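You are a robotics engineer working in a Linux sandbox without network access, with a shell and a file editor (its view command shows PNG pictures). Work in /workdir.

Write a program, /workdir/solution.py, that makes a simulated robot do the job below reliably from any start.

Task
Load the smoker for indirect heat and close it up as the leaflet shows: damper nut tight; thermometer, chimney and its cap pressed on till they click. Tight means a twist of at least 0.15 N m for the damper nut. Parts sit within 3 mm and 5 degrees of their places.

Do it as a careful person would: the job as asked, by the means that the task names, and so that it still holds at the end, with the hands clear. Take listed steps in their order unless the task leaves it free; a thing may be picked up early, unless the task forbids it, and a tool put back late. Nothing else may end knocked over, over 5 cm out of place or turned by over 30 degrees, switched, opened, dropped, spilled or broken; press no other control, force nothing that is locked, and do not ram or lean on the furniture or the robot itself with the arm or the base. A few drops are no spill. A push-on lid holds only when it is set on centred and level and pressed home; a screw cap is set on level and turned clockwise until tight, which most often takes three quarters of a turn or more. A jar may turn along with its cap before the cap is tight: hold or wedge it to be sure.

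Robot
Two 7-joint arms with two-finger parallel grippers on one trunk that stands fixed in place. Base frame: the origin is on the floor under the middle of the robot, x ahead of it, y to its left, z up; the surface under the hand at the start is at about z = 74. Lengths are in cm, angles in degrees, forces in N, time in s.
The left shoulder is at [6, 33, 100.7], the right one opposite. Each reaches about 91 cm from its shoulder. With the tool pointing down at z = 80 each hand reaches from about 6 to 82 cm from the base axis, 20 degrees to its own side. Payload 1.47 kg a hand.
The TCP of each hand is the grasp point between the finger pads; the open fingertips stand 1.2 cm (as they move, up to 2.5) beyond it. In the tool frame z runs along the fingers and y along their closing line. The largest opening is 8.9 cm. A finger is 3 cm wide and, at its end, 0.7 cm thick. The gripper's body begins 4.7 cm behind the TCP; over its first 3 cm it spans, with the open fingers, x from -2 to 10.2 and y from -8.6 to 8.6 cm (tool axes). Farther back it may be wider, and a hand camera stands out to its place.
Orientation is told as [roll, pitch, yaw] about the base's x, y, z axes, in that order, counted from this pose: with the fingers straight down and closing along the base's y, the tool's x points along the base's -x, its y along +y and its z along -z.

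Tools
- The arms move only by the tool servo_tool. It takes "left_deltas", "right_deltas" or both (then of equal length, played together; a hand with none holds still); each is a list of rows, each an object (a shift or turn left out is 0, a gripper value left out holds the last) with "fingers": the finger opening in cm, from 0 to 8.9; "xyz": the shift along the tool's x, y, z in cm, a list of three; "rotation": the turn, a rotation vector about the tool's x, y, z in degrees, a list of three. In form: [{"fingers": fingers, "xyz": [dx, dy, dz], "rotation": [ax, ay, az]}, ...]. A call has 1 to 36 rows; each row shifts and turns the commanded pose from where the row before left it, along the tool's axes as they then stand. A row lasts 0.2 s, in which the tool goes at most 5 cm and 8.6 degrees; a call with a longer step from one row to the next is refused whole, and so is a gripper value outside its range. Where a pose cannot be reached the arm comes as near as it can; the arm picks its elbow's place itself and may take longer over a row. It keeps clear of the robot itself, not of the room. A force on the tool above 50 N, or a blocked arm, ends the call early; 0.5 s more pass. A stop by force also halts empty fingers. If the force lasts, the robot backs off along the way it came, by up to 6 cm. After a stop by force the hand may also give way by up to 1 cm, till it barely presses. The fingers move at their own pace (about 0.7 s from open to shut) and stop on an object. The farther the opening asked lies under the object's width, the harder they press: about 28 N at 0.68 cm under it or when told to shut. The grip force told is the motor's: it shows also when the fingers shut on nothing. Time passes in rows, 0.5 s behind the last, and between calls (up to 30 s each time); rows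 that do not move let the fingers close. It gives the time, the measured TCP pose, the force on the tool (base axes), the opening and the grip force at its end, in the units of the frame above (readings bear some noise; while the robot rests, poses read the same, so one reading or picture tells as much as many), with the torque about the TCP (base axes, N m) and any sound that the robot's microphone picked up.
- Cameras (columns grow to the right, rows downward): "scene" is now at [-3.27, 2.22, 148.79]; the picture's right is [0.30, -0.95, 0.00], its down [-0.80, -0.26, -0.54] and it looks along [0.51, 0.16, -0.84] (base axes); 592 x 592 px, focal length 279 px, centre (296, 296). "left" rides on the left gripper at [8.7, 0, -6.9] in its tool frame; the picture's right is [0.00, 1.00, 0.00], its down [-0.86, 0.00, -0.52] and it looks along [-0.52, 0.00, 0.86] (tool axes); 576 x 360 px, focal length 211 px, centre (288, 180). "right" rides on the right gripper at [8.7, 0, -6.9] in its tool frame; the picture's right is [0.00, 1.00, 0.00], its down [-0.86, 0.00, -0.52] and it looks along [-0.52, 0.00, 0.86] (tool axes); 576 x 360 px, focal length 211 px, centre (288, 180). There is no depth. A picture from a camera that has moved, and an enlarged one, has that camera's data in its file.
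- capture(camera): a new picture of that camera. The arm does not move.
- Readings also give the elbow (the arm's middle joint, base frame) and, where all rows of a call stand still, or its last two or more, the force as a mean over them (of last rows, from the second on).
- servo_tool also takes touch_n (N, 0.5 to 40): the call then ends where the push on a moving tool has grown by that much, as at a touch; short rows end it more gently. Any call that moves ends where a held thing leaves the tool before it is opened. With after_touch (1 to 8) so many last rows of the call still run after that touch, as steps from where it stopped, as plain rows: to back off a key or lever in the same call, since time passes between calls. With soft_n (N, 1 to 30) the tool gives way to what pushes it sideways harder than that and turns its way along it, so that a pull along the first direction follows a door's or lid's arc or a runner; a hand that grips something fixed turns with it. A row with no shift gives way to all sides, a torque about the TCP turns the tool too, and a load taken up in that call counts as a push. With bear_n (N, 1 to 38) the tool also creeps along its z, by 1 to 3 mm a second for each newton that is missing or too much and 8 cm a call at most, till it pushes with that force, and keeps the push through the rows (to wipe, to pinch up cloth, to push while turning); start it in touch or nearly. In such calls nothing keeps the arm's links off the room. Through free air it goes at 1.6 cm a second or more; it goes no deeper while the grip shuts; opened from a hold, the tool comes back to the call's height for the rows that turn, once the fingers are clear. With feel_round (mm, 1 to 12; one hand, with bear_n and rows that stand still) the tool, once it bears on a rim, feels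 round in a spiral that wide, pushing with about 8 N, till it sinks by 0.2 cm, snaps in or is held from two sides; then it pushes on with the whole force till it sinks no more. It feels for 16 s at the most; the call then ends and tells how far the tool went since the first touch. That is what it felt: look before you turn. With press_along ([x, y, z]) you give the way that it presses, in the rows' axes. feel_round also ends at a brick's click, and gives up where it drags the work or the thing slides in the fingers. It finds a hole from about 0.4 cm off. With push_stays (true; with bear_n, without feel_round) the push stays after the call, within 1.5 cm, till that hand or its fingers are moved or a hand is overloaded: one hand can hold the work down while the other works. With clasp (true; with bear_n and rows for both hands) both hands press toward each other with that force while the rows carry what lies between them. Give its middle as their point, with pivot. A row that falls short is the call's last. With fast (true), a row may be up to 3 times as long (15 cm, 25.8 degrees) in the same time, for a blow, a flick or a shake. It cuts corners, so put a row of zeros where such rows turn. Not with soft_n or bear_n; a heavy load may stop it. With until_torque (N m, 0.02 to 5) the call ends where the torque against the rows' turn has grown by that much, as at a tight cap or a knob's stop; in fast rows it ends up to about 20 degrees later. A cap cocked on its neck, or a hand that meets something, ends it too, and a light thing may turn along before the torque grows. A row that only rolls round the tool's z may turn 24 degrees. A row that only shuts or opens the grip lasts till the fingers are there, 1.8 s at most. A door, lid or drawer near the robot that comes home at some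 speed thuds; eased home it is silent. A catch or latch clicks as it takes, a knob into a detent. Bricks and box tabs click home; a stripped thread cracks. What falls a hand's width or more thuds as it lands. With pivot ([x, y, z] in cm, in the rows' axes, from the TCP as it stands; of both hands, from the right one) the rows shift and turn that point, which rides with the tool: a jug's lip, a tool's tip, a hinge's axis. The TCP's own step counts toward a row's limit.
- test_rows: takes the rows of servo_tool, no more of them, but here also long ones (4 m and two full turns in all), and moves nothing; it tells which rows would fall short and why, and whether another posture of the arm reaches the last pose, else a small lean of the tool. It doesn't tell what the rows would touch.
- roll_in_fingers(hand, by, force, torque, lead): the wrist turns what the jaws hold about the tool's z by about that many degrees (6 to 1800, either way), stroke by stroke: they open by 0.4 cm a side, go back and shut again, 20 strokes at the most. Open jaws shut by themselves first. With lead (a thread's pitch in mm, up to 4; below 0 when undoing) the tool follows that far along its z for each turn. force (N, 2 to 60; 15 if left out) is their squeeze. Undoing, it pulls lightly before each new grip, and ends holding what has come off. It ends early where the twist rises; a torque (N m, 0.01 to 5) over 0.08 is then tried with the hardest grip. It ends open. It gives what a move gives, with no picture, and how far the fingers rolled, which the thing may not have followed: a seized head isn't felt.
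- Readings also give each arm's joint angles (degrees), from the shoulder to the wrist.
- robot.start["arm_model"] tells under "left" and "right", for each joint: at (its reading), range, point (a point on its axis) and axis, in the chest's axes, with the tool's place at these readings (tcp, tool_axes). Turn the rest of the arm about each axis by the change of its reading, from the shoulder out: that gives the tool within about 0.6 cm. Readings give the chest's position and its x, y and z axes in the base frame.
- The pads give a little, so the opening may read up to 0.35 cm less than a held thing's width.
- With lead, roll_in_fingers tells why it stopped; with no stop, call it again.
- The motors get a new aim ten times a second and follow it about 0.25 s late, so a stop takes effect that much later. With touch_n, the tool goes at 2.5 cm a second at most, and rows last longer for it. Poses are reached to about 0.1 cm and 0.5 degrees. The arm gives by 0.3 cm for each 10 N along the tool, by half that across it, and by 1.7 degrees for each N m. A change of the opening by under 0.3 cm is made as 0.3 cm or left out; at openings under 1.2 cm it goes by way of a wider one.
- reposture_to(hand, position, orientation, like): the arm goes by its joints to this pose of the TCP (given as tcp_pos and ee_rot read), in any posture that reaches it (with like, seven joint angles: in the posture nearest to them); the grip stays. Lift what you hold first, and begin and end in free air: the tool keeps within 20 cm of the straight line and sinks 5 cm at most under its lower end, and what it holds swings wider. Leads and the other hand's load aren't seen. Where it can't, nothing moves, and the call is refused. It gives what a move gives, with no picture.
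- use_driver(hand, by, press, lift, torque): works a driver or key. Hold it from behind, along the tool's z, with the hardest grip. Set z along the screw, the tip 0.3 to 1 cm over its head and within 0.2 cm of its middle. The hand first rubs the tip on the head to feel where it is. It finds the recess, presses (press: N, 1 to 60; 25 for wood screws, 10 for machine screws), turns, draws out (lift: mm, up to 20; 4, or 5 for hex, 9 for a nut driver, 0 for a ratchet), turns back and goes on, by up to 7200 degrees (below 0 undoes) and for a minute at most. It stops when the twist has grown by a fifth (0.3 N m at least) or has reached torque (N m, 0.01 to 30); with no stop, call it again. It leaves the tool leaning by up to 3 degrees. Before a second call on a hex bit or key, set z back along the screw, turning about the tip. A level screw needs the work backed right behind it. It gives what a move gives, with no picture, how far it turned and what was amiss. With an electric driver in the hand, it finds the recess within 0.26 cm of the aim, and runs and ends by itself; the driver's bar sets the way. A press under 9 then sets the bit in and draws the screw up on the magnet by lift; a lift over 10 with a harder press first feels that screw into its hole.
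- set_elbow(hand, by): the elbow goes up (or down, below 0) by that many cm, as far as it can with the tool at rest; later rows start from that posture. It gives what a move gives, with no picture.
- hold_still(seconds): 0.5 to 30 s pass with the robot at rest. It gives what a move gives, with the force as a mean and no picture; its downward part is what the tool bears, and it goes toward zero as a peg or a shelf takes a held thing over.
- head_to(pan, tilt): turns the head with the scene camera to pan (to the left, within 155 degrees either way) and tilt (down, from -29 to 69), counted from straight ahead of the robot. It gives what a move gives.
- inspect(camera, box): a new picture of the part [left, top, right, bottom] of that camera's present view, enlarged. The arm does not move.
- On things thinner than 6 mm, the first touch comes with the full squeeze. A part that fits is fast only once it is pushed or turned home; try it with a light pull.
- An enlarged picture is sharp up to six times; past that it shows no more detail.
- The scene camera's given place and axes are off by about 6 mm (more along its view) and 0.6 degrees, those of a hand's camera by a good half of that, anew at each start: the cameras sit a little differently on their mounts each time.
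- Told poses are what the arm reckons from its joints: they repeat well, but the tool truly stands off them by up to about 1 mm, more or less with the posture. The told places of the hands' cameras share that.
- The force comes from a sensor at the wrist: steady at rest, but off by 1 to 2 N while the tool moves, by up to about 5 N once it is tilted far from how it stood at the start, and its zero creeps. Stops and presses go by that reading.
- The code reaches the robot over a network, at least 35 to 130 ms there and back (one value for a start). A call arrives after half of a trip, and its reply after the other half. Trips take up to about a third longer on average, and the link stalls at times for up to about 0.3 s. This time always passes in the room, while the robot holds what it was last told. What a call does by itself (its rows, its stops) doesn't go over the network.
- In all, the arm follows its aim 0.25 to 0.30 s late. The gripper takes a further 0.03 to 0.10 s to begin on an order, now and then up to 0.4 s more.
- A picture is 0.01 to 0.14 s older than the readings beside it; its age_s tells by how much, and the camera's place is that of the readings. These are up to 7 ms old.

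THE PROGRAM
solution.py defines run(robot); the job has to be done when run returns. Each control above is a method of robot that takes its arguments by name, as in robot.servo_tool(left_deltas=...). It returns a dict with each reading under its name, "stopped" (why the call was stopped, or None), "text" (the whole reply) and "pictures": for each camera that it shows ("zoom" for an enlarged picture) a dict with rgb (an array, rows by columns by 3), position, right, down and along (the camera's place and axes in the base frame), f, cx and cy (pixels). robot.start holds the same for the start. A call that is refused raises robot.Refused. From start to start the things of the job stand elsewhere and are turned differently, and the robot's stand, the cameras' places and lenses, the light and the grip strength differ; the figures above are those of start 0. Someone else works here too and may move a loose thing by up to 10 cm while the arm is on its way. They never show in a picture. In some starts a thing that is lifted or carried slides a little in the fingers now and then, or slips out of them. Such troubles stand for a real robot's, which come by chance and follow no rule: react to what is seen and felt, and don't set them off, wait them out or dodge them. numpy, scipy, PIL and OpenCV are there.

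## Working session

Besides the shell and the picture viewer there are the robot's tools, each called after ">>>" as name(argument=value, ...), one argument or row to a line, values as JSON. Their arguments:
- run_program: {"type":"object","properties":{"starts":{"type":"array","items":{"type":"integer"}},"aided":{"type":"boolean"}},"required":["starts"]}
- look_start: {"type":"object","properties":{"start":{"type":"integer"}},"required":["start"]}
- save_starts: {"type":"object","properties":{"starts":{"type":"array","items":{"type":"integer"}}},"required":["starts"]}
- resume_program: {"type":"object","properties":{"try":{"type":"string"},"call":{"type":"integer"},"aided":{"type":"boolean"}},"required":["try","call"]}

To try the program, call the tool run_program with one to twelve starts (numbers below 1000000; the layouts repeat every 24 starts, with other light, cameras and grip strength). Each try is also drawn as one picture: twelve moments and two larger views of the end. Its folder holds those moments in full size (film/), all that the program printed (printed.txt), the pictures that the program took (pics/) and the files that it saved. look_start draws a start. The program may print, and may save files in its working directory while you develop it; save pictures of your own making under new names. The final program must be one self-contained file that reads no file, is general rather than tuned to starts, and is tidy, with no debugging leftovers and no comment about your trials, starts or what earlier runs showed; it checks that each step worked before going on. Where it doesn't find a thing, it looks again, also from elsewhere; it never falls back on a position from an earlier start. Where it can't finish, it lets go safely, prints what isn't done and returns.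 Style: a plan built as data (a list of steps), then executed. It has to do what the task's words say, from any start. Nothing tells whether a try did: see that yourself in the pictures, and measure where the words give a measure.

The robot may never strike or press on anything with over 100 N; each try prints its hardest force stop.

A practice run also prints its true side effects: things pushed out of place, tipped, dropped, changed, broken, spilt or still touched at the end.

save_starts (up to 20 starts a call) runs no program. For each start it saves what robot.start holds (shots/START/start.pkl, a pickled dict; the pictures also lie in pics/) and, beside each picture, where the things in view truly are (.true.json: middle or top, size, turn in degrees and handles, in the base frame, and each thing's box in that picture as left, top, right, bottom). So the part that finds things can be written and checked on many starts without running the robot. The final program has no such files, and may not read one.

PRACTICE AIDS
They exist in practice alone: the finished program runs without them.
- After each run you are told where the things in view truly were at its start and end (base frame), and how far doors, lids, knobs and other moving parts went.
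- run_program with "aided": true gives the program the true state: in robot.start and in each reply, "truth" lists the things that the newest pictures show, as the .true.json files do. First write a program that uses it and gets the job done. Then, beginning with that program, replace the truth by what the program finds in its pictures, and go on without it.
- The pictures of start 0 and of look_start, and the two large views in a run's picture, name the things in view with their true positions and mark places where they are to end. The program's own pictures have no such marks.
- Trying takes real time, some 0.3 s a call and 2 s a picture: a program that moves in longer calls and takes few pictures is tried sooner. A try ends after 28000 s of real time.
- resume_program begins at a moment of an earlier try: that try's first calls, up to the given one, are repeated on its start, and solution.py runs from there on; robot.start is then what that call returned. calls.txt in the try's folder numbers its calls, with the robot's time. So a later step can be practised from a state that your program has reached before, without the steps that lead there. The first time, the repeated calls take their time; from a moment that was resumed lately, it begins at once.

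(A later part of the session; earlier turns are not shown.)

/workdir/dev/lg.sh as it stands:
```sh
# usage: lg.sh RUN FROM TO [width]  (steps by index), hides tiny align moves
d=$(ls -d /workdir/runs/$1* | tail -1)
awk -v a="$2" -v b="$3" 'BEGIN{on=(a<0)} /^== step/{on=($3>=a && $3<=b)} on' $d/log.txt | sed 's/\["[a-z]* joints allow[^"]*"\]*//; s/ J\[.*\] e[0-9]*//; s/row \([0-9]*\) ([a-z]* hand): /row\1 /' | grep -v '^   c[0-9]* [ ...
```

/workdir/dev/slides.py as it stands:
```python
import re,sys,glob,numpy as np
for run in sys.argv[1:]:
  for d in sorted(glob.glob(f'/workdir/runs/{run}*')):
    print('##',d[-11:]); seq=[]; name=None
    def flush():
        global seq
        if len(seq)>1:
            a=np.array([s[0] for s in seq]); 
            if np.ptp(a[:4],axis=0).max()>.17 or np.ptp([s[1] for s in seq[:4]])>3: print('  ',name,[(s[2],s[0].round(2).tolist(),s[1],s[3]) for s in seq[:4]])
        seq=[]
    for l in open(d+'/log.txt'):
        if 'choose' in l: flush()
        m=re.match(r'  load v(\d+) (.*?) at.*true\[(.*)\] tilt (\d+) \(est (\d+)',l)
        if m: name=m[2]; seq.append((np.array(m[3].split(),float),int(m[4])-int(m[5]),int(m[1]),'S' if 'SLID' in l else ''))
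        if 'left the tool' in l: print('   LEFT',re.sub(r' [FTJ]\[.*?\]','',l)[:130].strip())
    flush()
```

```bash
cd /workdir; grep -A14 "step 25" runs/021_start25/log.txt | cut -c1-260 | sed 's/ J\[.*\] e[0-9]*//'; sh dev/lg.sh 021_start25 26 27 250 | tail -32;  sh dev/lg.sh 021_start27 27 27 250 | head -12; sh dev/lg.sh 022_start31 25 25 250 | head -12
```

```text
== step 25 press the thermometer home call 118 t 207.3 real 287
   c120 214s r 30  p[25.93,-52.01,109.9] r[-0.2,0.0,-100.2] F[0.0,0.3,-0.4] T[-0.05,0.01,0.0] w4.88 g0.1  
   c121 217s r reposture_to {'position': [25.93,-52.01,109.9],'orientation': [-0.2,0.0,-100.2],'like': [10,-50,-30,127,-23,97,-95]} p[25.88,-51.97,109.9] r[-0.2,0.1,-100.2] F[0.0,0.3,-0.1] T[-0.05,0.0,0.01] w4.88 g0.0  
   c123 223s l 26  p[49.3,10.57,104.14] r[0.0,-0.1,103.9] F[0.4,0.7,-0.4] T[-0.11,0.06,0.0] w0.0 g20.5  
   c124 225s l 4  p[49.25,10.74,99.87] r[0.0,-0.2,104.1] F[0.3,0.2,-0.3] T[-0.02,0.04,0.0] w0.0 g20.0  
   c125 226s l 2  p[49.32,10.55,99.89] r[0.0,-0.2,104.1] F[0.1,0.3,-0.5] T[-0.04,0.02,0.0] w0.0 g21.2  
   c126 229s l 15 {'touch_n': 2.5} p[49.39,10.55,97.95] r[0.0,0.0,104.1] F[0.9,0.2,0.1] T[-0.02,0.11,0.0] w0.0 g22.4 row 12 (left hand): TOUCH 
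   c127 231s l 5 {'bear_n': 16} p[49.41,10.54,97.44] r[-0.3,0.0,104.1] F[-4.1,3.5,13.8] T[0.19,0.25,-0.01] w0.0 g22.2  ['heard: snap']
   c128 232s l 4  p[49.37,10.58,98.01] r[0.3,0.0,103.7] F[0.1,0.1,-0.3] T[0.0,0.02,-0.01] w0.0 g20.0  
   c129 234s l 4  p[49.36,10.59,103.96] r[0.0,0.2,104.2] F[0.2,0.1,-0.5] T[-0.03,0.04,-0.01] w0.0 g20.4  
== step 26 put the chimney pipe in its place call 129 t 233.5 real 317
   c131 239s l 22  p[47.6,36.73,88.18] r[0.2,16.2,100.0] F[-0.4,0.2,0.6] T[0.0,-0.04,0.01] w8.87 g0.0  
   c134 244s l 22  p[48.92,38.17,87.9] r[-0.1,1.3,-120.1] F[-0.1,0.4,-0.3] T[-0.06,-0.01,-0.01] w8.87 g0.1  
   c137 248s l 14  p[44.01,39.13,87.17] r[0.0,-10.8,-39.9] F[-0.2,0.6,-0.1] T[-0.08,-0.02,-0.02] w8.87 g0.2  
  freely v[38, 39, 40] 1.9s chimney pipe [47.74 35.99 75.95] yaw 87 tilt 90 sup 0.68 
c147 l 7 t4 p[47.89,38.28,76.99] r[-0.1,52.3,86.6] F[-2.2,2.1,1.9] w5.68 g0.1 
c150 l 3 p[47.9,38.28,78.04] r[-0.4,52.7,86.4] F[-2.2,1.6,0.9] w3.88 g25.0 
c151 l 3 p[47.89,38.3,80.95] r[-0.4,52.7,86.4] F[-2.4,1.7,1.0] w3.88 g24.9 
 load v44 chimney pipe at[0.59 0. 2.44] s0.63 
c154 l 24 p[56.99,7.33,101.52] r[0.2,-37.6,58.6] F[1.2,-0.9,-1.4] w3.88 g25.2 
 load v45 chimney pipe at[0.59 0. 2.44] s0.62 
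c157 l 8 t3 p[57.07,7.51,98.72] r[0.3,-37.5,58.6] F[1.6,-0.4,-1.4] w3.88 g25.4 
 load v46 chimney pipe at[0.59 0. 2.44] s0.92 
c159 l 15 t3 p[57.05,7.42,96.65] r[0.1,-37.5,59.2] F[1.8,-1.2,-0.6] w3.88 g25.7 row15 TOUCH 
c161 l 4 p[57.05,7.42,98.65] r[0.0,-37.5,59.2] F[1.5,-0.7,-1.2] w4.41 g0.0 
c162 l 4 p[56.95,7.45,104.69] r[-0.1,-37.5,59.3] F[1.8,-0.9,-1.4] w4.41 g0.0 
 refit v47 chimney pipe s0.77 n1 at[57.57 8.3 94.35] yaw -91.1 tilt 0.0 d[0. 0. 0.]
chimney pipe: 0.4 mm and 0.0 degrees off its place
== step 27 press the chimney pipe home call 163 t 286.0 real 388
c165 l 12 p[57.64,8.29,105.53] r[-0.2,0.0,58.8] F[0.3,0.4,-0.8] w2.49 g0.0 
c166 l 4 p[57.58,8.33,101.29] r[-0.1,0.0,58.8] F[0.4,0.6,-0.3] w2.49 g0.0 
c167 l 14 t2.5 p[57.57,8.26,99.53] r[-0.1,0.0,58.8] F[0.0,0.6,0.3] w2.53 g0.0 row11 TOUCH 
c168 l 5 {'bear_n': 16} p[57.64,8.18,99.49] r[-0.2,-0.2,58.8] F[-2.1,1.7,16.1] w2.56 g2.4 
c169 l 5 {'bear_n': 26} p[57.63,8.18,99.36] r[-0.1,-0.2,58.8] F[-6.8,3.6,25.8] w2.64 g4.3 ['heard: snap']
c170 l 3 p[57.62,8.21,99.41] r[-0.5,0.1,58.7] F[1.1,-0.2,0.8] w2.49 g0.1 row3 the held thing left the tool; the commanded pose is now the measured one 
press the chimney pipe home: the left arm did not get there: stopped in row3 the held thing left the tool; the commanded pose is now the measured one
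== step 27 press the chimney pipe home call 170 t 298.3 real 408
c172 l 7 p[57.58,8.3,105.52] r[0.0,0.1,58.8] F[0.4,0.6,-0.6] w2.49 g0.0 
c173 l 4 p[57.56,8.34,101.35] r[0.0,0.1,58.8] F[0.4,0.3,-0.3] w2.49 g0.1 
c174 l 15 t2.5 p[57.58,8.31,99.41] r[0.0,0.1,59.3] F[0.3,0.6,-0.2] w2.49 g0.0 row13 TOUCH 
c175 l 5 {'bear_n': 16} p[57.61,8.27,99.4] r[-0.2,-0.3,59.3] F[-3.7,2.5,16.1] w2.56 g1.7 
c176 l 5 {'bear_n': 26} p[57.63,8.24,99.37] r[-0.2,-0.4,59.3] F[-7.1,4.4,27.0] w2.64 g4.2 
c177 l 5 {'bear_n': 36} p[57.65,8.24,99.37] r[-0.3,-0.3,59.3] F[-10.4,6.4,37.1] w2.68 g7.1 
c178 l 3 p[57.71,8.23,99.43] r[-0.3,-0.1,59.2] F[-0.3,0.6,1.1] w2.43 g0.1 row3 the held thing left the tool; the commanded pose is now the measured one 
press the chimney pipe home: the left arm did not get there: stopped in row3 the held thing left the tool; the commanded pose is now the measured one
c180 l 26 p[26.01,52.05,109.79] r[0.0,0.2,100.2] F[0.6,-0.1,-0.5] w2.39 g0.0 
END calls 180 t 317.3 real 435
== step 27 press the chimney pipe home call 245 t 408.1 real 557
c247 l 29 p[25.92,51.92,110.0] r[0.2,-0.1,100.0] F[0.4,-0.4,0.4] w4.28 g0.0 
c248 l reposture_to {'position': [25.92,51.92,110.0],'orientation': [0.2,-0.1,100.0],'like': [10,-50,-30,127,-23,97,-95]} p[25.92,51.95,109.97] r[0.1,-0.1,99.9] F[0.2,-0.6,0.6] w4.28 g0.0 
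c250 r 28 p[54.23,-5.68,105.51] r[0.0,0.0,-104.8] F[0.2,0.7,-0.6] w2.52 g0.1 
c251 r 4 p[54.34,-5.67,101.31] r[-0.1,-0.1,-105.4] F[0.3,0.9,-0.3] w2.52 g0.0 
c252 r 14 t2.5 p[54.38,-5.66,99.52] r[-0.1,-0.1,-104.9] F[0.3,0.6,0.3] w2.52 g0.0 row11 TOUCH 
c253 r 5 {'bear_n': 16} p[54.43,-5.63,99.48] r[0.4,0.4,-104.8] F[-2.7,-0.7,15.6] w2.6 g1.2 
c254 r 5 {'bear_n': 26} p[54.45,-5.57,99.32] r[0.6,0.8,-104.7] F[-5.6,-2.4,23.7] w2.6 g3.3 ['heard: snap']
c255 r 3 p[54.44,-5.53,99.36] r[-0.2,-0.2,-105.0] F[1.9,3.0,6.9] w2.48 g0.1 
press the chimney pipe home: the right arm did not get there: it fell short
== step 27 press the chimney pipe home call 255 t 432.9 real 587
c257 r 7 p[54.29,-5.78,101.44] r[-0.6,-0.7,-105.1] F[0.4,0.9,-0.7] w2.44 g0.0 row3 the held thing left the tool; the commanded pose is now the measured one 
== step 25 press the thermometer home call 145 t 245.1 real 295
c147 l 7 p[68.08,8.97,103.99] r[-0.1,10.4,149.4] F[0.0,-0.4,0.4] w0.0 g21.7 
c148 l 4 p[68.01,9.02,99.86] r[0.1,9.7,149.2] F[-0.2,0.0,0.2] w0.0 g21.8 
c149 l 15 t2.5 p[68.06,8.93,98.2] r[0.1,9.6,149.2] F[-0.2,0.1,0.4] w0.0 g21.2 row11 TOUCH 
c150 l 5 {'bear_n': 16} p[67.99,9.02,97.95] r[0.1,10.1,149.2] F[-7.1,2.4,14.3] w0.0 g21.8 
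c151 l 5 {'bear_n': 26} p[68.05,8.96,97.63] r[-0.1,10.5,149.2] F[-10.5,4.5,25.3] w0.0 g22.1 ['heard: snap']
c152 l 4 p[68.11,8.92,97.63] r[0.2,9.2,149.2] F[-3.0,1.6,8.9] w0.0 g21.9 
press the thermometer home: the left arm did not get there: it fell short
== step 25 press the thermometer home call 152 t 256.4 real 310
c154 l 7 p[68.0,9.02,103.35] r[0.1,9.7,149.3] F[0.2,0.2,0.1] w0.0 g21.7 
c155 l 3 p[68.13,8.97,99.89] r[-0.2,10.1,149.2] F[-0.2,0.3,0.1] w0.0 g21.4 
c159 l 14 t2.5 p[68.02,8.98,97.65] r[-0.2,10.0,149.2] F[-0.1,0.0,1.1] w0.0 g21.5 row14 TOUCH 
```

```bash
cd /workdir; grep -B4 -A2 "TRUTH moved smoker lid" runs/021_start32/log.txt runs/020_start28/log.txt runs/021_start27/log.txt -h | cut -c1-230; grep -h "TRUTH moved" runs/0{1[6-9],2}*/log.txt -H | cut -c6-140
```

```text
  fit v12,10,6,11,9 thermometer sup 0.54 at[ 65.99 -15.39  76.35] yaw 0.3 tilt 0.0 d[0.1  0.02 0.  ] r[ 0.  -0.   0.1]
  fit v14,4,13,15,3 chimney pipe sup 0.65 at[69.13 55.28 75.95] yaw 119.0 tilt 90.0 d[ 0.2  -0.12 -0.  ] r[-0.  -0.  -0.2]
  fit v12,10,11,9,5 chimney cap sup 0.72 at[ 79.21 -22.44  75.8 ] yaw -1.7 tilt 0.0 d[-0.08 -0.03 -0.  ] r[-0.   0.  -0.7]
== step 1 put the charcoal basket in its place call 32 t 41.1 real 104
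  TRUTH moved smoker lid [51.  48.8 79.2] -> [54.3 50.9 79.2] tilt 0 call 34
   c34 75s l 22  p[33.49,55.75,89.03] r[0.1,1.0,-179.7] F[-0.6,0.1,-0.3] T[-0.01,-0.09,0.0] w8.88 g0.0 J[108,19,-148,147,14,49,-51] e130  
   c37 78s l 14  p[32.14,51.14,88.2] r[0.2,-11.0,100.1] F[-0.3,0.4,0.0] T[-0.04,-0.05,0.0] w8.88 g0.0 J[123,29,-151,158,4,44,-114] e129  
--
   c207 324s l 2  p[64.66,24.94,76.96] r[0.0,-20.2,175.2] F[-0.2,0.3,-0.1] T[-0.08,-0.01,0.02] w4.28 g18.9 J[19,57,-20,64,17,82,-6] e113  
   c209 326s l 3  p[64.66,24.96,78.05] r[0.0,-20.1,175.2] F[-0.3,0.3,-0.6] T[-0.04,-0.02,0.01] w4.28 g19.8 J[19,56,-20,64,17,83,-6] e113  
   c210 327s l 3  p[64.64,25.01,81.06] r[0.0,-20.1,175.2] F[0.0,0.2,-0.3] T[-0.04,-0.01,0.01] w4.28 g19.1 J[19,54,-20,63,16,86,-5] e114  
  load v66 briquette at[0.03 0.   1.65] s0.84  | true[0.03 0.03 1.65] tilt 0 (est 0)
  TRUTH moved smoker lid [54.3 50.9 79.2] -> [54.1 51.2 79.2] tilt 0 call 213
   c213 335s l 36  p[61.85,34.92,89.32] r[0.0,-20.1,175.7] F[-0.1,0.5,-0.1] T[-0.09,-0.03,0.03] w4.28 g18.9 J[15,41,-25,72,12,90,-14] e120  
   c214 343s l 36  p[45.99,22.71,87.79] r[0.0,-19.9,-179.8] F[0.0,0.4,-0.2] T[-0.08,-0.01,0.01] w4.28 g15.6 J[33,12,-22,117,8,72,7] e129  
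--
  fit v12,6,11,5,9 thermometer sup 0.58 at[ 66.41 -38.22  75.55] yaw -0.1 tilt 0.0 d[-0.16  0.08 -0.  ] r[-0.   0.  -0.2]
  fit v14,16,4,13,3 chimney pipe sup 0.66 at[60.21 40.42 75.95] yaw 163.9 tilt 90.0 d[ 0.1   0.14 -0.  ] r[0.  0.  0.4]
  fit v12,10,11,9,5 chimney cap sup 0.78 at[ 78.61 -20.49  75.8 ] yaw -1.0 tilt 0.0 d[-0.02  0.03 -0.  ] r[ 0.   0.  -1.2]
== step 1 put the charcoal basket in its place call 33 t 40.7 real 116
  TRUTH moved smoker lid [46.  38.8 79.2] -> [46.8 35.9 79.2] tilt 0 call 35
   c35 76s l 21  p[30.64,45.36,88.92] r[-0.2,1.5,179.7] F[0.0,-0.1,0.3] T[0.02,0.0,0.0] w8.89 g0.0 J[-1,-39,-26,162,-20,55,-11] e126  
   c38 79s l 14  p[28.99,50.02,88.2] r[0.0,-10.8,-99.9] F[0.2,0.0,-0.1] T[-0.01,0.02,-0.01] w8.89 g0.1 J[-16,-25,-25,153,-4,58,44] e129  
--
   c34 73s l 13  p[57.32,33.66,98.48] r[0.1,1.3,180.0] F[0.1,-0.4,-0.1] T[0.08,0.01,0.0] w8.88 g0.1 J[11,7,-13,106,2,66,-2] e129  
   c37 76s l 14  p[52.52,44.15,96.78] r[-0.1,-11.1,-99.8] F[-0.2,0.0,0.4] T[0.02,-0.04,0.01] w8.88 g0.1 J[4,6,-22,109,13,71,56] e129  
  refit v17,18 lid s0.79 n6 at[50.67 33.64 79.15] yaw -88.7 tilt 0.0 d[ 0.01  0.   -0.  ] | truth d[-0.03  0.04 -0.05] yaw -89.0 tilt 0
  choose 0.1s lid [50.67 33.64 79.15] yaw -89 tilt 0 sup 0.79 left cost 0.00 open 3.6 drop 0.00 tilts 0/0/0 tip[0.  0.  8.1] to [50.45  3.05 85.5 ]
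  TRUTH moved smoker lid [50.7 33.6 79.2] -> [59.2 37.2 79.2] tilt 0 call 42
   c42 82s l 17  p[50.68,33.59,91.64] r[0.0,0.2,-178.7] F[-0.1,-0.4,0.0] T[0.07,-0.01,0.0] w3.56 g0.0 J[12,-1,-12,127,0,54,1] e130  
  refit v19 lid GONE s0.13 n6 at[50.67 33.64 79.15] yaw -88.7 tilt 0.0 d[0. 0. 0.] | truth d[-8.53 -3.56 -0.05] yaw -89.0 tilt 0
017_start24/log.txt:  TRUTH moved hickory stick [50.7 17.4 81.3] -> [51.  18.  81.3] tilt 0 call 803
017_start24/log.txt:  TRUTH moved heat baffle [50.4 13.  84.5] -> [50.1 16.5 82.8] tilt 42 call 803
017_start24/log.txt:  TRUTH moved drip pan [50.5  5.8 79. ] -> [50.3  5.2 79. ] tilt 0 call 803
017_start24/log.txt:  TRUTH moved hickory stick [51.  18.  81.3] -> [50.8 17.7 81.3] tilt 0 call 889
017_start24/log.txt:  TRUTH moved grease cup [64.7 14.2 76.2] -> [50.5 -3.2 80.4] tilt 0 call 916
017_start24/log.txt:  TRUTH moved drip pan [50.3  5.2 79. ] -> [49.9  5.2 79. ] tilt 0 call 1151
017_start24/log.txt:  TRUTH moved peppered brisket piece [50.   5.4 85.6] -> [47.8  2.9 83.5] tilt 31 call 1151
017_start24/log.txt:  TRUTH moved charcoal basket [50.5 20.2 79.9] -> [50.8 20.8 79.9] tilt 0 call 1156
017_start24/log.txt:  TRUTH moved charcoal briquette [50.7 17.6 78.7] -> [50.9 18.3 78.7] tilt 0 call 1156
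017_start24/log.txt:  TRUTH moved charcoal briquette [55.8 17.5 78.7] -> [56.  18.1 78.7] tilt 0 call 1156
017_start24/log.txt:  TRUTH moved charcoal briquette [45.7 17.4 78.7] -> [45.7 18.1 78.7] tilt 0 call 1156
017_start24/log.txt:  TRUTH moved charcoal briquette [50.5 22.5 78.7] -> [50.8 23.1 78.7] tilt 0 call 1156
017_start24/log.txt:  TRUTH moved charcoal briquette [55.7 22.8 78.7] -> [56.  23.3 78.7] tilt 0 call 1156
017_start24/log.txt:  TRUTH moved charcoal briquette [45.5 22.5 78.7] -> [45.7 23.2 78.7] tilt 0 call 1156
017_start24/log.txt:  TRUTH moved hickory stick [50.8 17.7 81.3] -> [50.9 18.2 81.3] tilt 0 call 1156
017_start24/log.txt:  TRUTH moved hickory stick [50.6 22.5 81.3] -> [50.9 23.  81.3] tilt 0 call 1156
017_start24/log.txt:  TRUTH moved heat baffle [50.1 16.5 82.8] -> [50.3 17.2 82.7] tilt 46 call 1156
017_start24/log.txt:  TRUTH moved cooking grate [50.4 13.2 87.5] -> [54.1 16.9 89. ] tilt 19 call 1156
017_start24/log.txt:  TRUTH moved peppered brisket piece [47.8  2.9 83.5] -> [47.4  2.9 82.5] tilt 49 call 1156
017_start24/log.txt:  TRUTH moved smoker firebox [50.5 10.6 80.1] -> [50.1  9.1 80.1] tilt 0 call 1175
017_start24/log.txt:  TRUTH moved charcoal basket [50.8 20.8 79.9] -> [49.3 19.3 79.9] tilt 0 call 1175
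017_start24/log.txt:  TRUTH moved charcoal briquette [50.9 18.3 78.7] -> [49.7 16.9 78.7] tilt 0 call 1175
017_start24/log.txt:  TRUTH moved charcoal briquette [56.  18.1 78.7] -> [54.7 17.3 78.7] tilt 0 call 1175
017_start24/log.txt:  TRUTH moved charcoal briquette [45.7 18.1 78.7] -> [44.2 16.3 78.7] tilt 0 call 1175
017_start24/log.txt:  TRUTH moved charcoal briquette [56.  23.3 78.7] -> [54.2 22.6 78.7] tilt 0 call 1175
017_start24/log.txt:  TRUTH moved charcoal briquette [45.7 23.2 78.7] -> [44.  21.5 78.7] tilt 0 call 1175
017_start24/log.txt:  TRUTH moved hickory stick [50.9 18.2 81.3] -> [49.7 18.  81.3] tilt 0 call 1175
017_start24/log.txt:  TRUTH moved hickory stick [50.9 23.  81.3] -> [49.2 21.9 81.3] tilt 0 call 1175
017_start24/log.txt:  TRUTH moved heat baffle [50.3 17.2 82.7] -> [49.4 14.3 80.8] tilt 56 call 1175
017_start24/log.txt:  TRUTH moved drip pan [49.9  5.2 79. ] -> [51.5  4.5 79. ] tilt 0 call 1175
017_start24/log.txt:  TRUTH moved cooking grate [54.1 16.9 89. ] -> [48.7  6.3 89.2] tilt 104 call 1175
017_start24/log.txt:  TRUTH moved peppered brisket piece [47.4  2.9 82.5] -> [50.5  2.9 79.3] tilt 0 call 1175
017_start24/log.txt:  TRUTH moved charcoal briquette [49.7 16.9 78.7] -> [49.6 16.4 78.7] tilt 0 call 1176
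017_start24/log.txt:  TRUTH moved charcoal briquette [54.7 17.3 78.7] -> [54.7 16.9 78.7] tilt 0 call 1176
017_start24/log.txt:  TRUTH moved hickory stick [49.2 21.9 81.3] -> [49.2 22.3 81.3] tilt 0 call 1176
017_start24/log.txt:  TRUTH moved hickory stick [49.2 22.3 81.3] -> [48.8 23.4 81.3] tilt 0 call 1177
017_start24/log.txt:  TRUTH moved smoker lid [49.3 24.2 97.6] -> [49.6 24.7 97.1] tilt 59 call 1177
017_start24/log.txt:  TRUTH moved smoker lid [49.6 24.7 97.1] -> [54.7 35.2 84.9] tilt 28 call 1178
017_start24/log.txt:  TRUTH moved charcoal briquette [50.8 23.1 78.7] -> [49.1 22.  78.7] tilt 0 call 1181
017_start29/log.txt:  TRUTH moved grease cup [68.6 38.7 76.2] -> [50.5 -3.3 80.4] tilt 0 call 557
017_start29/log.txt:  TRUTH moved smoker lid [ 47.3  18.3 100.4] -> [ 47.1  17.6 101.4] tilt 61 call 1225
017_start29/log.txt:  TRUTH moved smoker lid [ 47.1  17.6 101.4] -> [48.8 39.9 86.8] tilt 31 call 1226
017_start29/log.txt:  TRUTH moved smoker lid [48.8 39.9 86.8] -> [49.  40.4 85. ] tilt 29 call 1227
017_start33/log.txt:  TRUTH moved charcoal briquette [35.2 22.  75.4] -> [33.8 19.3 75.4] tilt 0 call 78
017_start33/log.txt:  TRUTH moved hickory stick [56.2 17.6 83.7] -> [56.3 18.  83.7] tilt 0 call 660
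017_start33/log.txt:  TRUTH moved charcoal briquette [ 51.3 -16.2  75.9] -> [ 51.3 -16.1  76.9] tilt 0 call 1077
017_start33/log.txt:  TRUTH moved charcoal briquette [ 51.3 -16.1  76.9] -> [ 51.2 -16.   79.9] tilt 0 call 1078
017_start33/log.txt:  TRUTH moved charcoal briquette [ 51.2 -16.   79.9] -> [51.6 18.2 90.8] tilt 1 call 1081
017_start33/log.txt:  TRUTH moved charcoal briquette [51.6 18.2 90.8] -> [52.  18.8 90.7] tilt 1 call 1083
017_start33/log.txt:  TRUTH moved charcoal briquette [52.  18.8 90.7] -> [52.  18.8 88.7] tilt 1 call 1084
017_start33/log.txt:  TRUTH moved charcoal briquette [52.  18.8 88.7] -> [52.  18.5 86.8] tilt 2 call 1087
017_start33/log.txt:  TRUTH moved charcoal briquette [52.  18.5 86.8] -> [51.8 18.6 87.5] tilt 1 call 1093
017_start33/log.txt:  TRUTH moved charcoal briquette [51.8 18.6 87.5] -> [51.7 18.5 87.9] tilt 1 call 1097
017_start33/log.txt:  TRUTH moved charcoal briquette [51.7 18.5 87.9] -> [52.2 18.5 87.9] tilt 1 call 1099
017_start33/log.txt:  TRUTH moved charcoal briquette [52.2 18.5 87.9] -> [52.3 18.5 87. ] tilt 2 call 1100
017_start33/log.txt:  TRUTH moved charcoal briquette [52.3 18.5 87. ] -> [52.3 18.5 87.6] tilt 2 call 1101
017_start33/log.txt:  TRUTH moved charcoal briquette [52.3 18.5 87.6] -> [51.7 18.5 87.6] tilt 2 call 1103
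017_start33/log.txt:  TRUTH moved charcoal briquette [51.7 18.5 87.6] -> [51.6 18.5 88. ] tilt 1 call 1107
017_start33/log.txt:  TRUTH moved charcoal briquette [51.6 18.5 88. ] -> [52.  18.3 88. ] tilt 1 call 1109
017_start33/log.txt:  TRUTH moved charcoal briquette [52.  18.3 88. ] -> [52.  18.4 86.7] tilt 3 call 1110
017_start33/log.txt:  TRUTH moved hickory stick [56.3 18.  83.7] -> [56.2 18.4 83.7] tilt 0 call 1110
017_start33/log.txt:  TRUTH moved charcoal briquette [52.  18.4 86.7] -> [52.  18.5 87.1] tilt 3 call 1111
017_start33/log.txt:  TRUTH moved charcoal briquette [52.  18.5 87.1] -> [51.9 18.5 86.7] tilt 3 call 1116
017_start33/log.txt:  TRUTH moved charcoal briquette [51.9 18.5 86.7] -> [51.9 18.5 87.2] tilt 3 call 1117
017_start33/log.txt:  TRUTH moved charcoal briquette [51.9 18.5 87.2] -> [51.9 18.2 87. ] tilt 1 call 1119
017_start33/log.txt:  TRUTH moved charcoal briquette [51.9 18.2 87. ] -> [51.9 18.2 87.4] tilt 2 call 1123
017_start33/log.txt:  TRUTH moved charcoal briquette [51.9 18.2 87.4] -> [52.1 18.7 87.9] tilt 1 call 1131
017_start33/log.txt:  TRUTH moved charcoal briquette [52.1 18.7 87.9] -> [52.2 18.8 87.4] tilt 1 call 1133
017_start33/log.txt:  TRUTH moved charcoal briquette [52.2 18.8 87.4] -> [52.2 18.8 87.9] tilt 1 call 1134
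017_start33/log.txt:  TRUTH moved charcoal briquette [52.2 18.8 87.9] -> [51.8 18.8 87.9] tilt 1 call 1136
017_start33/log.txt:  TRUTH moved charcoal briquette [51.8 18.8 87.9] -> [51.8 18.8 87.5] tilt 1 call 1139
017_start33/log.txt:  TRUTH moved charcoal briquette [51.8 18.8 87.5] -> [51.8 18.8 88. ] tilt 1 call 1140
017_start33/log.txt:  TRUTH moved charcoal briquette [51.8 18.8 88. ] -> [52.4 18.4 88. ] tilt 1 call 1142
017_start33/log.txt:  TRUTH moved charcoal briquette [52.4 18.4 88. ] -> [52.4 18.5 87.1] tilt 2 call 1145
017_start33/log.txt:  TRUTH moved charcoal briquette [52.4 18.5 87.1] -> [52.3 18.5 87.6] tilt 1 call 1146
017_start33/log.txt:  TRUTH moved charcoal briquette [52.3 18.5 87.6] -> [51.6 18.4 87.6] tilt 1 call 1148
017_start33/log.txt:  TRUTH moved charcoal briquette [51.6 18.4 87.6] -> [51.6 18.5 88. ] tilt 1 call 1152
017_start33/log.txt:  TRUTH moved charcoal briquette [51.6 18.5 88. ] -> [51.9 18.5 87.1] tilt 3 call 1154
017_start33/log.txt:  TRUTH moved charcoal briquette [51.9 18.5 87.1] -> [52.  18.4 87.5] tilt 6 call 1429
017_start33/log.txt:  TRUTH moved charcoal briquette [52.  18.4 87.5] -> [51.9 18.5 87.1] tilt 3 call 1430
017_start33/log.txt:  TRUTH moved charcoal briquette [51.9 18.5 87.1] -> [52.  18.4 87.5] tilt 6 call 1435
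017_start33/log.txt:  TRUTH moved charcoal briquette [52.  18.4 87.5] -> [51.9 18.4 87.1] tilt 3 call 1436
017_start33/log.txt:  TRUTH moved charcoal briquette [51.9 18.4 87.1] -> [52.  18.4 87.5] tilt 6 call 1441
017_start33/log.txt:  TRUTH moved charcoal briquette [52.  18.4 87.5] -> [51.9 18.5 87.1] tilt 3 call 1442
017_start33/log.txt:  TRUTH moved charcoal briquette [51.9 18.5 87.1] -> [52.1 18.3 87.5] tilt 6 call 1477
017_start33/log.txt:  TRUTH moved charcoal briquette [52.1 18.3 87.5] -> [52.2 15.6 87.2] tilt 4 call 1729
017_start33/log.txt:  TRUTH moved smoker lid [54.7 29.6 95. ] -> [54.2 36.7 86. ] tilt 28 call 1731
017_start33/log.txt:  TRUTH moved cooking grate [55.3 13.1 86.9] -> [55.5 12.7 87. ] tilt 6 call 1732
017_start33/log.txt:  TRUTH moved peppered brisket piece [55.4  5.9 87.4] -> [55.6  5.6 87.3] tilt 6 call 1732
017_start33/log.txt:  TRUTH moved smoker lid [54.2 36.7 86. ] -> [54.3 38.5 85.4] tilt 31 call 1732
018_start24/log.txt:  TRUTH moved charcoal briquette [29.6 17.2 75.9] -> [29.2 16.9 75.9] tilt 133 call 269
018_start29/log.txt:  TRUTH moved charcoal briquette [29.6 19.4 75.4] -> [30.8 22.2 75.4] tilt 0 call 86
019_start33/log.txt:  TRUTH moved smoker lid [55.4 13.  90.7] -> [55.2 12.9 91. ] tilt 2 call 801
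019_start33/log.txt:  TRUTH moved vent damper [55.5 20.6 92.1] -> [55.2 20.5 92.4] tilt 2 call 801
019_start33/log.txt:  TRUTH moved smoker lid [55.2 12.9 91. ] -> [55.4 12.9 90.7] tilt 0 call 805
019_start33/log.txt:  TRUTH moved vent damper [55.2 20.5 92.4] -> [55.4 20.5 92.1] tilt 0 call 805
020_start28/log.txt:  TRUTH moved smoker lid [46.  38.8 79.2] -> [46.8 35.9 79.2] tilt 0 call 35
021_start25/log.txt:  TRUTH moved smoker firebox [55.7 14.7 80.1] -> [53.6 14.8 80.1] tilt 0 call 41
021_start27/log.txt:  TRUTH moved smoker lid [50.7 33.6 79.2] -> [59.2 37.2 79.2] tilt 0 call 42
021_start28/log.txt:  TRUTH moved charcoal briquette [24.3 31.9 75.4] -> [27.7 26.  75.4] tilt 0 call 177
021_start28/log.txt:  TRUTH moved charcoal briquette [46.1 17.7 78.7] -> [46.6 17.7 78.7] tilt 0 call 285
021_start32/log.txt:  TRUTH moved smoker lid [51.  48.8 79.2] -> [54.3 50.9 79.2] tilt 0 call 34
021_start32/log.txt:  TRUTH moved smoker lid [54.3 50.9 79.2] -> [54.1 51.2 79.2] tilt 0 call 213
```

```bash
cd /workdir; python dev/slides.py 017 018 019 020 021 022 | cut -c1-250; grep -l "left the tool" runs/*/log.txt runs/*/printed.txt 2>/dev/null | tr '\n' ' '
```

```text
## 017_start24
   hickory stick [(76, [3.58, 0.12, 2.79], -15, ''), (77, [3.57, 0.18, 2.84], 10, 'S'), (78, [3.6, 0.13, 2.79], 15, '')]
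   cooking grate [(215, [-0.07, 0.05, 2.75], 0, 'S'), (216, [-0.01, -0.04, 2.73], 0, 'S'), (217, [-0.04, -0.08, 3.04], 0, 'S'), (218, [-0.05, -0.1, 3.07], 0, 'S')]
   brisket [(333, [-0.05, -0.06, 0.74], 0, ''), (334, [-0.03, -0.01, 0.7], -1, 'S'), (335, [-0.13, -0.02, 0.8], 7, 'S')]
## 017_start26
   heat baffle [(90, [-0.29, -0.01, 3.61], -2, 'S'), (91, [-0.32, -0.01, 3.62], 2, ''), (92, [-0.33, -0.02, 3.65], 2, ''), (93, [-0.29, -0.0, 3.64], 2, '')]
## 017_start29
   LEFT c114 182s l 3  p[29.67,19.42,81.69] r[-0.1,0.3,81.3] w3.68 g0.1 e129 row 3 (left hand): the held thing left the tool; the comma
   LEFT c177 262s l 18  p[44.18,28.13,91.67] r[-12.3,0.4,-138.1] w3.77 g0.1 e130 row 11 (left hand): the held thing left the tool; the
   LEFT c322 458s r 13  p[35.38,20.35,91.35] r[0.0,-0.1,-179.0] w3.68 g0.1 e123 row 7 (right hand): the held thing left the tool; the c
   drip pan [(102, [0.11, 5.01, 2.79], 1, ''), (103, [0.09, 5.08, 2.77], -2, 'S'), (104, [0.08, 5.03, 2.79], 2, '')]
   brisket [(244, [-0.14, 0.08, 0.74], 0, ''), (245, [-0.23, 0.03, 0.77], 0, ''), (246, [-0.16, 0.02, 0.74], 7, 'S'), (247, [-0.12, 0.04, 0.73], 4, 'S')]
## 017_start33
   briquette [(53, [-0.09, 0.01, 2.52], 1, ''), (54, [-0.01, 0.06, 2.48], -6, 'S'), (55, [-0.04, -0.02, 2.52], 5, 'S')]
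   hickory stick [(105, [3.53, 0.02, 1.77], 0, ''), (106, [3.55, 0.01, 1.73], -3, 'S'), (107, [3.57, -0.03, 1.76], 5, ''), (108, [3.56, -0.0, 1.78], 4, '')]
   hickory stick [(126, [-3.81, 0.08, 2.81], -14, ''), (127, [-3.73, 0.19, 2.84], 11, 'S'), (128, [-3.78, 0.04, 2.57], 8, ''), (129, [-3.81, 0.13, 2.6], 8, '')]
## 018_start24
   LEFT c88 150s l 3  p[68.17,41.44,81.74] r[0.0,0.1,85.2] w3.84 g0.1 e120 row 3 (left hand): the held thing left the tool; the command
   LEFT c219 330s l 3  p[29.2,33.73,79.0] r[0.3,0.1,-165.1] w3.76 g0.0 e129 row 3 (left hand): the held thing left the tool; the comman
   LEFT c247 367s l 18  p[45.58,23.72,91.61] r[-0.4,0.0,-174.6] w3.84 g0.1 e130 row 12 (left hand): the held thing left the tool; the c
## 018_start26
   briquette [(38, [-0.14, -0.05, 2.21], 0, ''), (39, [-0.14, -0.07, 2.2], 0, ''), (40, [-0.09, -0.01, 2.21], -9, 'S')]
   hickory stick [(85, [3.55, 0.18, 2.8], -17, 'S'), (86, [3.53, 0.21, 2.84], 15, ''), (87, [3.5, 0.1, 2.79], 15, '')]
## 018_start29
   LEFT c117 187s l 15  p[50.62,22.77,90.27] r[-0.3,0.2,-90.3] w3.68 g0.0 e130 row 15 (left hand): the held thing left the tool; the co
   LEFT c370 474s l 5  p[50.55,23.38,89.28] r[0.5,-0.3,90.2] w3.68 g0.1 e130 row 5 (left hand): the held thing left the tool; the comma
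## 018_start33
   LEFT c118 188s l 3  p[35.45,29.1,79.0] r[0.2,0.0,-94.7] w3.72 g0.0 e130 row 3 (left hand): the held thing left the tool; the command
   hickory stick [(89, [3.54, -0.18, 2.83], -13, ''), (90, [3.6, -0.13, 2.78], 13, ''), (91, [3.63, -0.18, 2.8], 13, '')]
## 019_start33
## 020_start25
   briquette [(29, [0.01, 0.04, 1.99], 1, ''), (30, [0.15, 0.03, 1.98], 0, ''), (31, [0.1, -0.0, 2.03], -4, 'S')]
   briquette [(38, [0.01, -0.03, 1.99], 0, ''), (39, [-0.05, 0.05, 1.97], 0, ''), (40, [-0.07, 0.01, 1.96], -8, 'S')]
## 020_start27
   briquette [(52, [-0.13, -0.06, 1.97], 2, ''), (53, [-0.13, 0.05, 2.03], -2, ''), (54, [-0.16, 0.01, 1.99], -2, '')]
   hickory stick [(85, [3.56, 0.06, 3.11], -5, ''), (86, [3.58, 0.14, 3.16], 4, ''), (87, [3.6, 0.14, 3.11], 4, '')]
## 020_start28
   briquette [(29, [0.0, -0.03, 1.99], 0, ''), (30, [-0.05, 0.04, 2.35], -1, 'S'), (31, [0.03, -0.01, 2.32], 1, '')]
   briquette [(63, [-0.06, -0.05, 1.88], -5, 'S'), (64, [-0.04, 0.04, 1.88], 5, ''), (65, [-0.0, -0.03, 1.93], 5, '')]
## 020_start32
   briquette [(29, [0.02, 0.01, 1.99], 1, ''), (30, [-0.01, 0.05, 1.98], 1, ''), (31, [0.03, -0.03, 1.95], -4, 'S')]
## 021_start25
   LEFT c170 298s l 3  p[57.62,8.21,99.41] r[-0.5,0.1,58.7] w2.49 g0.1 e127 row 3 (left hand): the held thing left the tool; the comman
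   LEFT press the chimney pipe home: the left arm did not get there: stopped in row 3 (left hand): the held thing left the tool; the comma
   LEFT c178 311s l 3  p[57.71,8.23,99.43] r[-0.3,-0.1,59.2] w2.43 g0.1 e126 row 3 (left hand): the held thing left the tool; the comma
   LEFT press the chimney pipe home: the left arm did not get there: stopped in row 3 (left hand): the held thing left the tool; the comma
## 021_start27
   LEFT c257 434s r 7  p[54.29,-5.78,101.44] r[-0.6,-0.7,-105.1] w2.44 g0.0 e127 row 3 (right hand): the held thing left the tool; the
   LEFT c268 449s r 26  p[51.89,-9.74,99.41] r[0.0,-0.5,-104.4] w2.44 g0.0 e129 row 4 (right hand): the held thing left the tool; the c
## 021_start28
## 021_start32
## 022_start31
## 022_start34
   LEFT c154 272s l 3  p[54.57,4.19,99.44] r[0.0,-0.2,59.9] w2.47 g0.0 e126 row 3 (left hand): the held thing left the tool; the comman
   LEFT press the chimney pipe home: the left arm did not get there: stopped in row 3 (left hand): the held thing left the tool; the comma
   LEFT c162 286s l 3  p[54.65,4.13,99.45] r[-0.4,0.1,60.0] w2.47 g0.1 e126 row 3 (left hand): the held thing left the tool; the comman
   LEFT press the chimney pipe home: the left arm did not get there: stopped in row 3 (left hand): the held thing left the tool; the comma
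runs/016_start24/log.txt runs/017_start29/log.txt runs/018_start24/log.txt runs/018_start29/log.txt runs/018_start33/log.txt runs/021_start25/log.txt runs/021_start27/log.txt runs/022_start34/log.txt 
```

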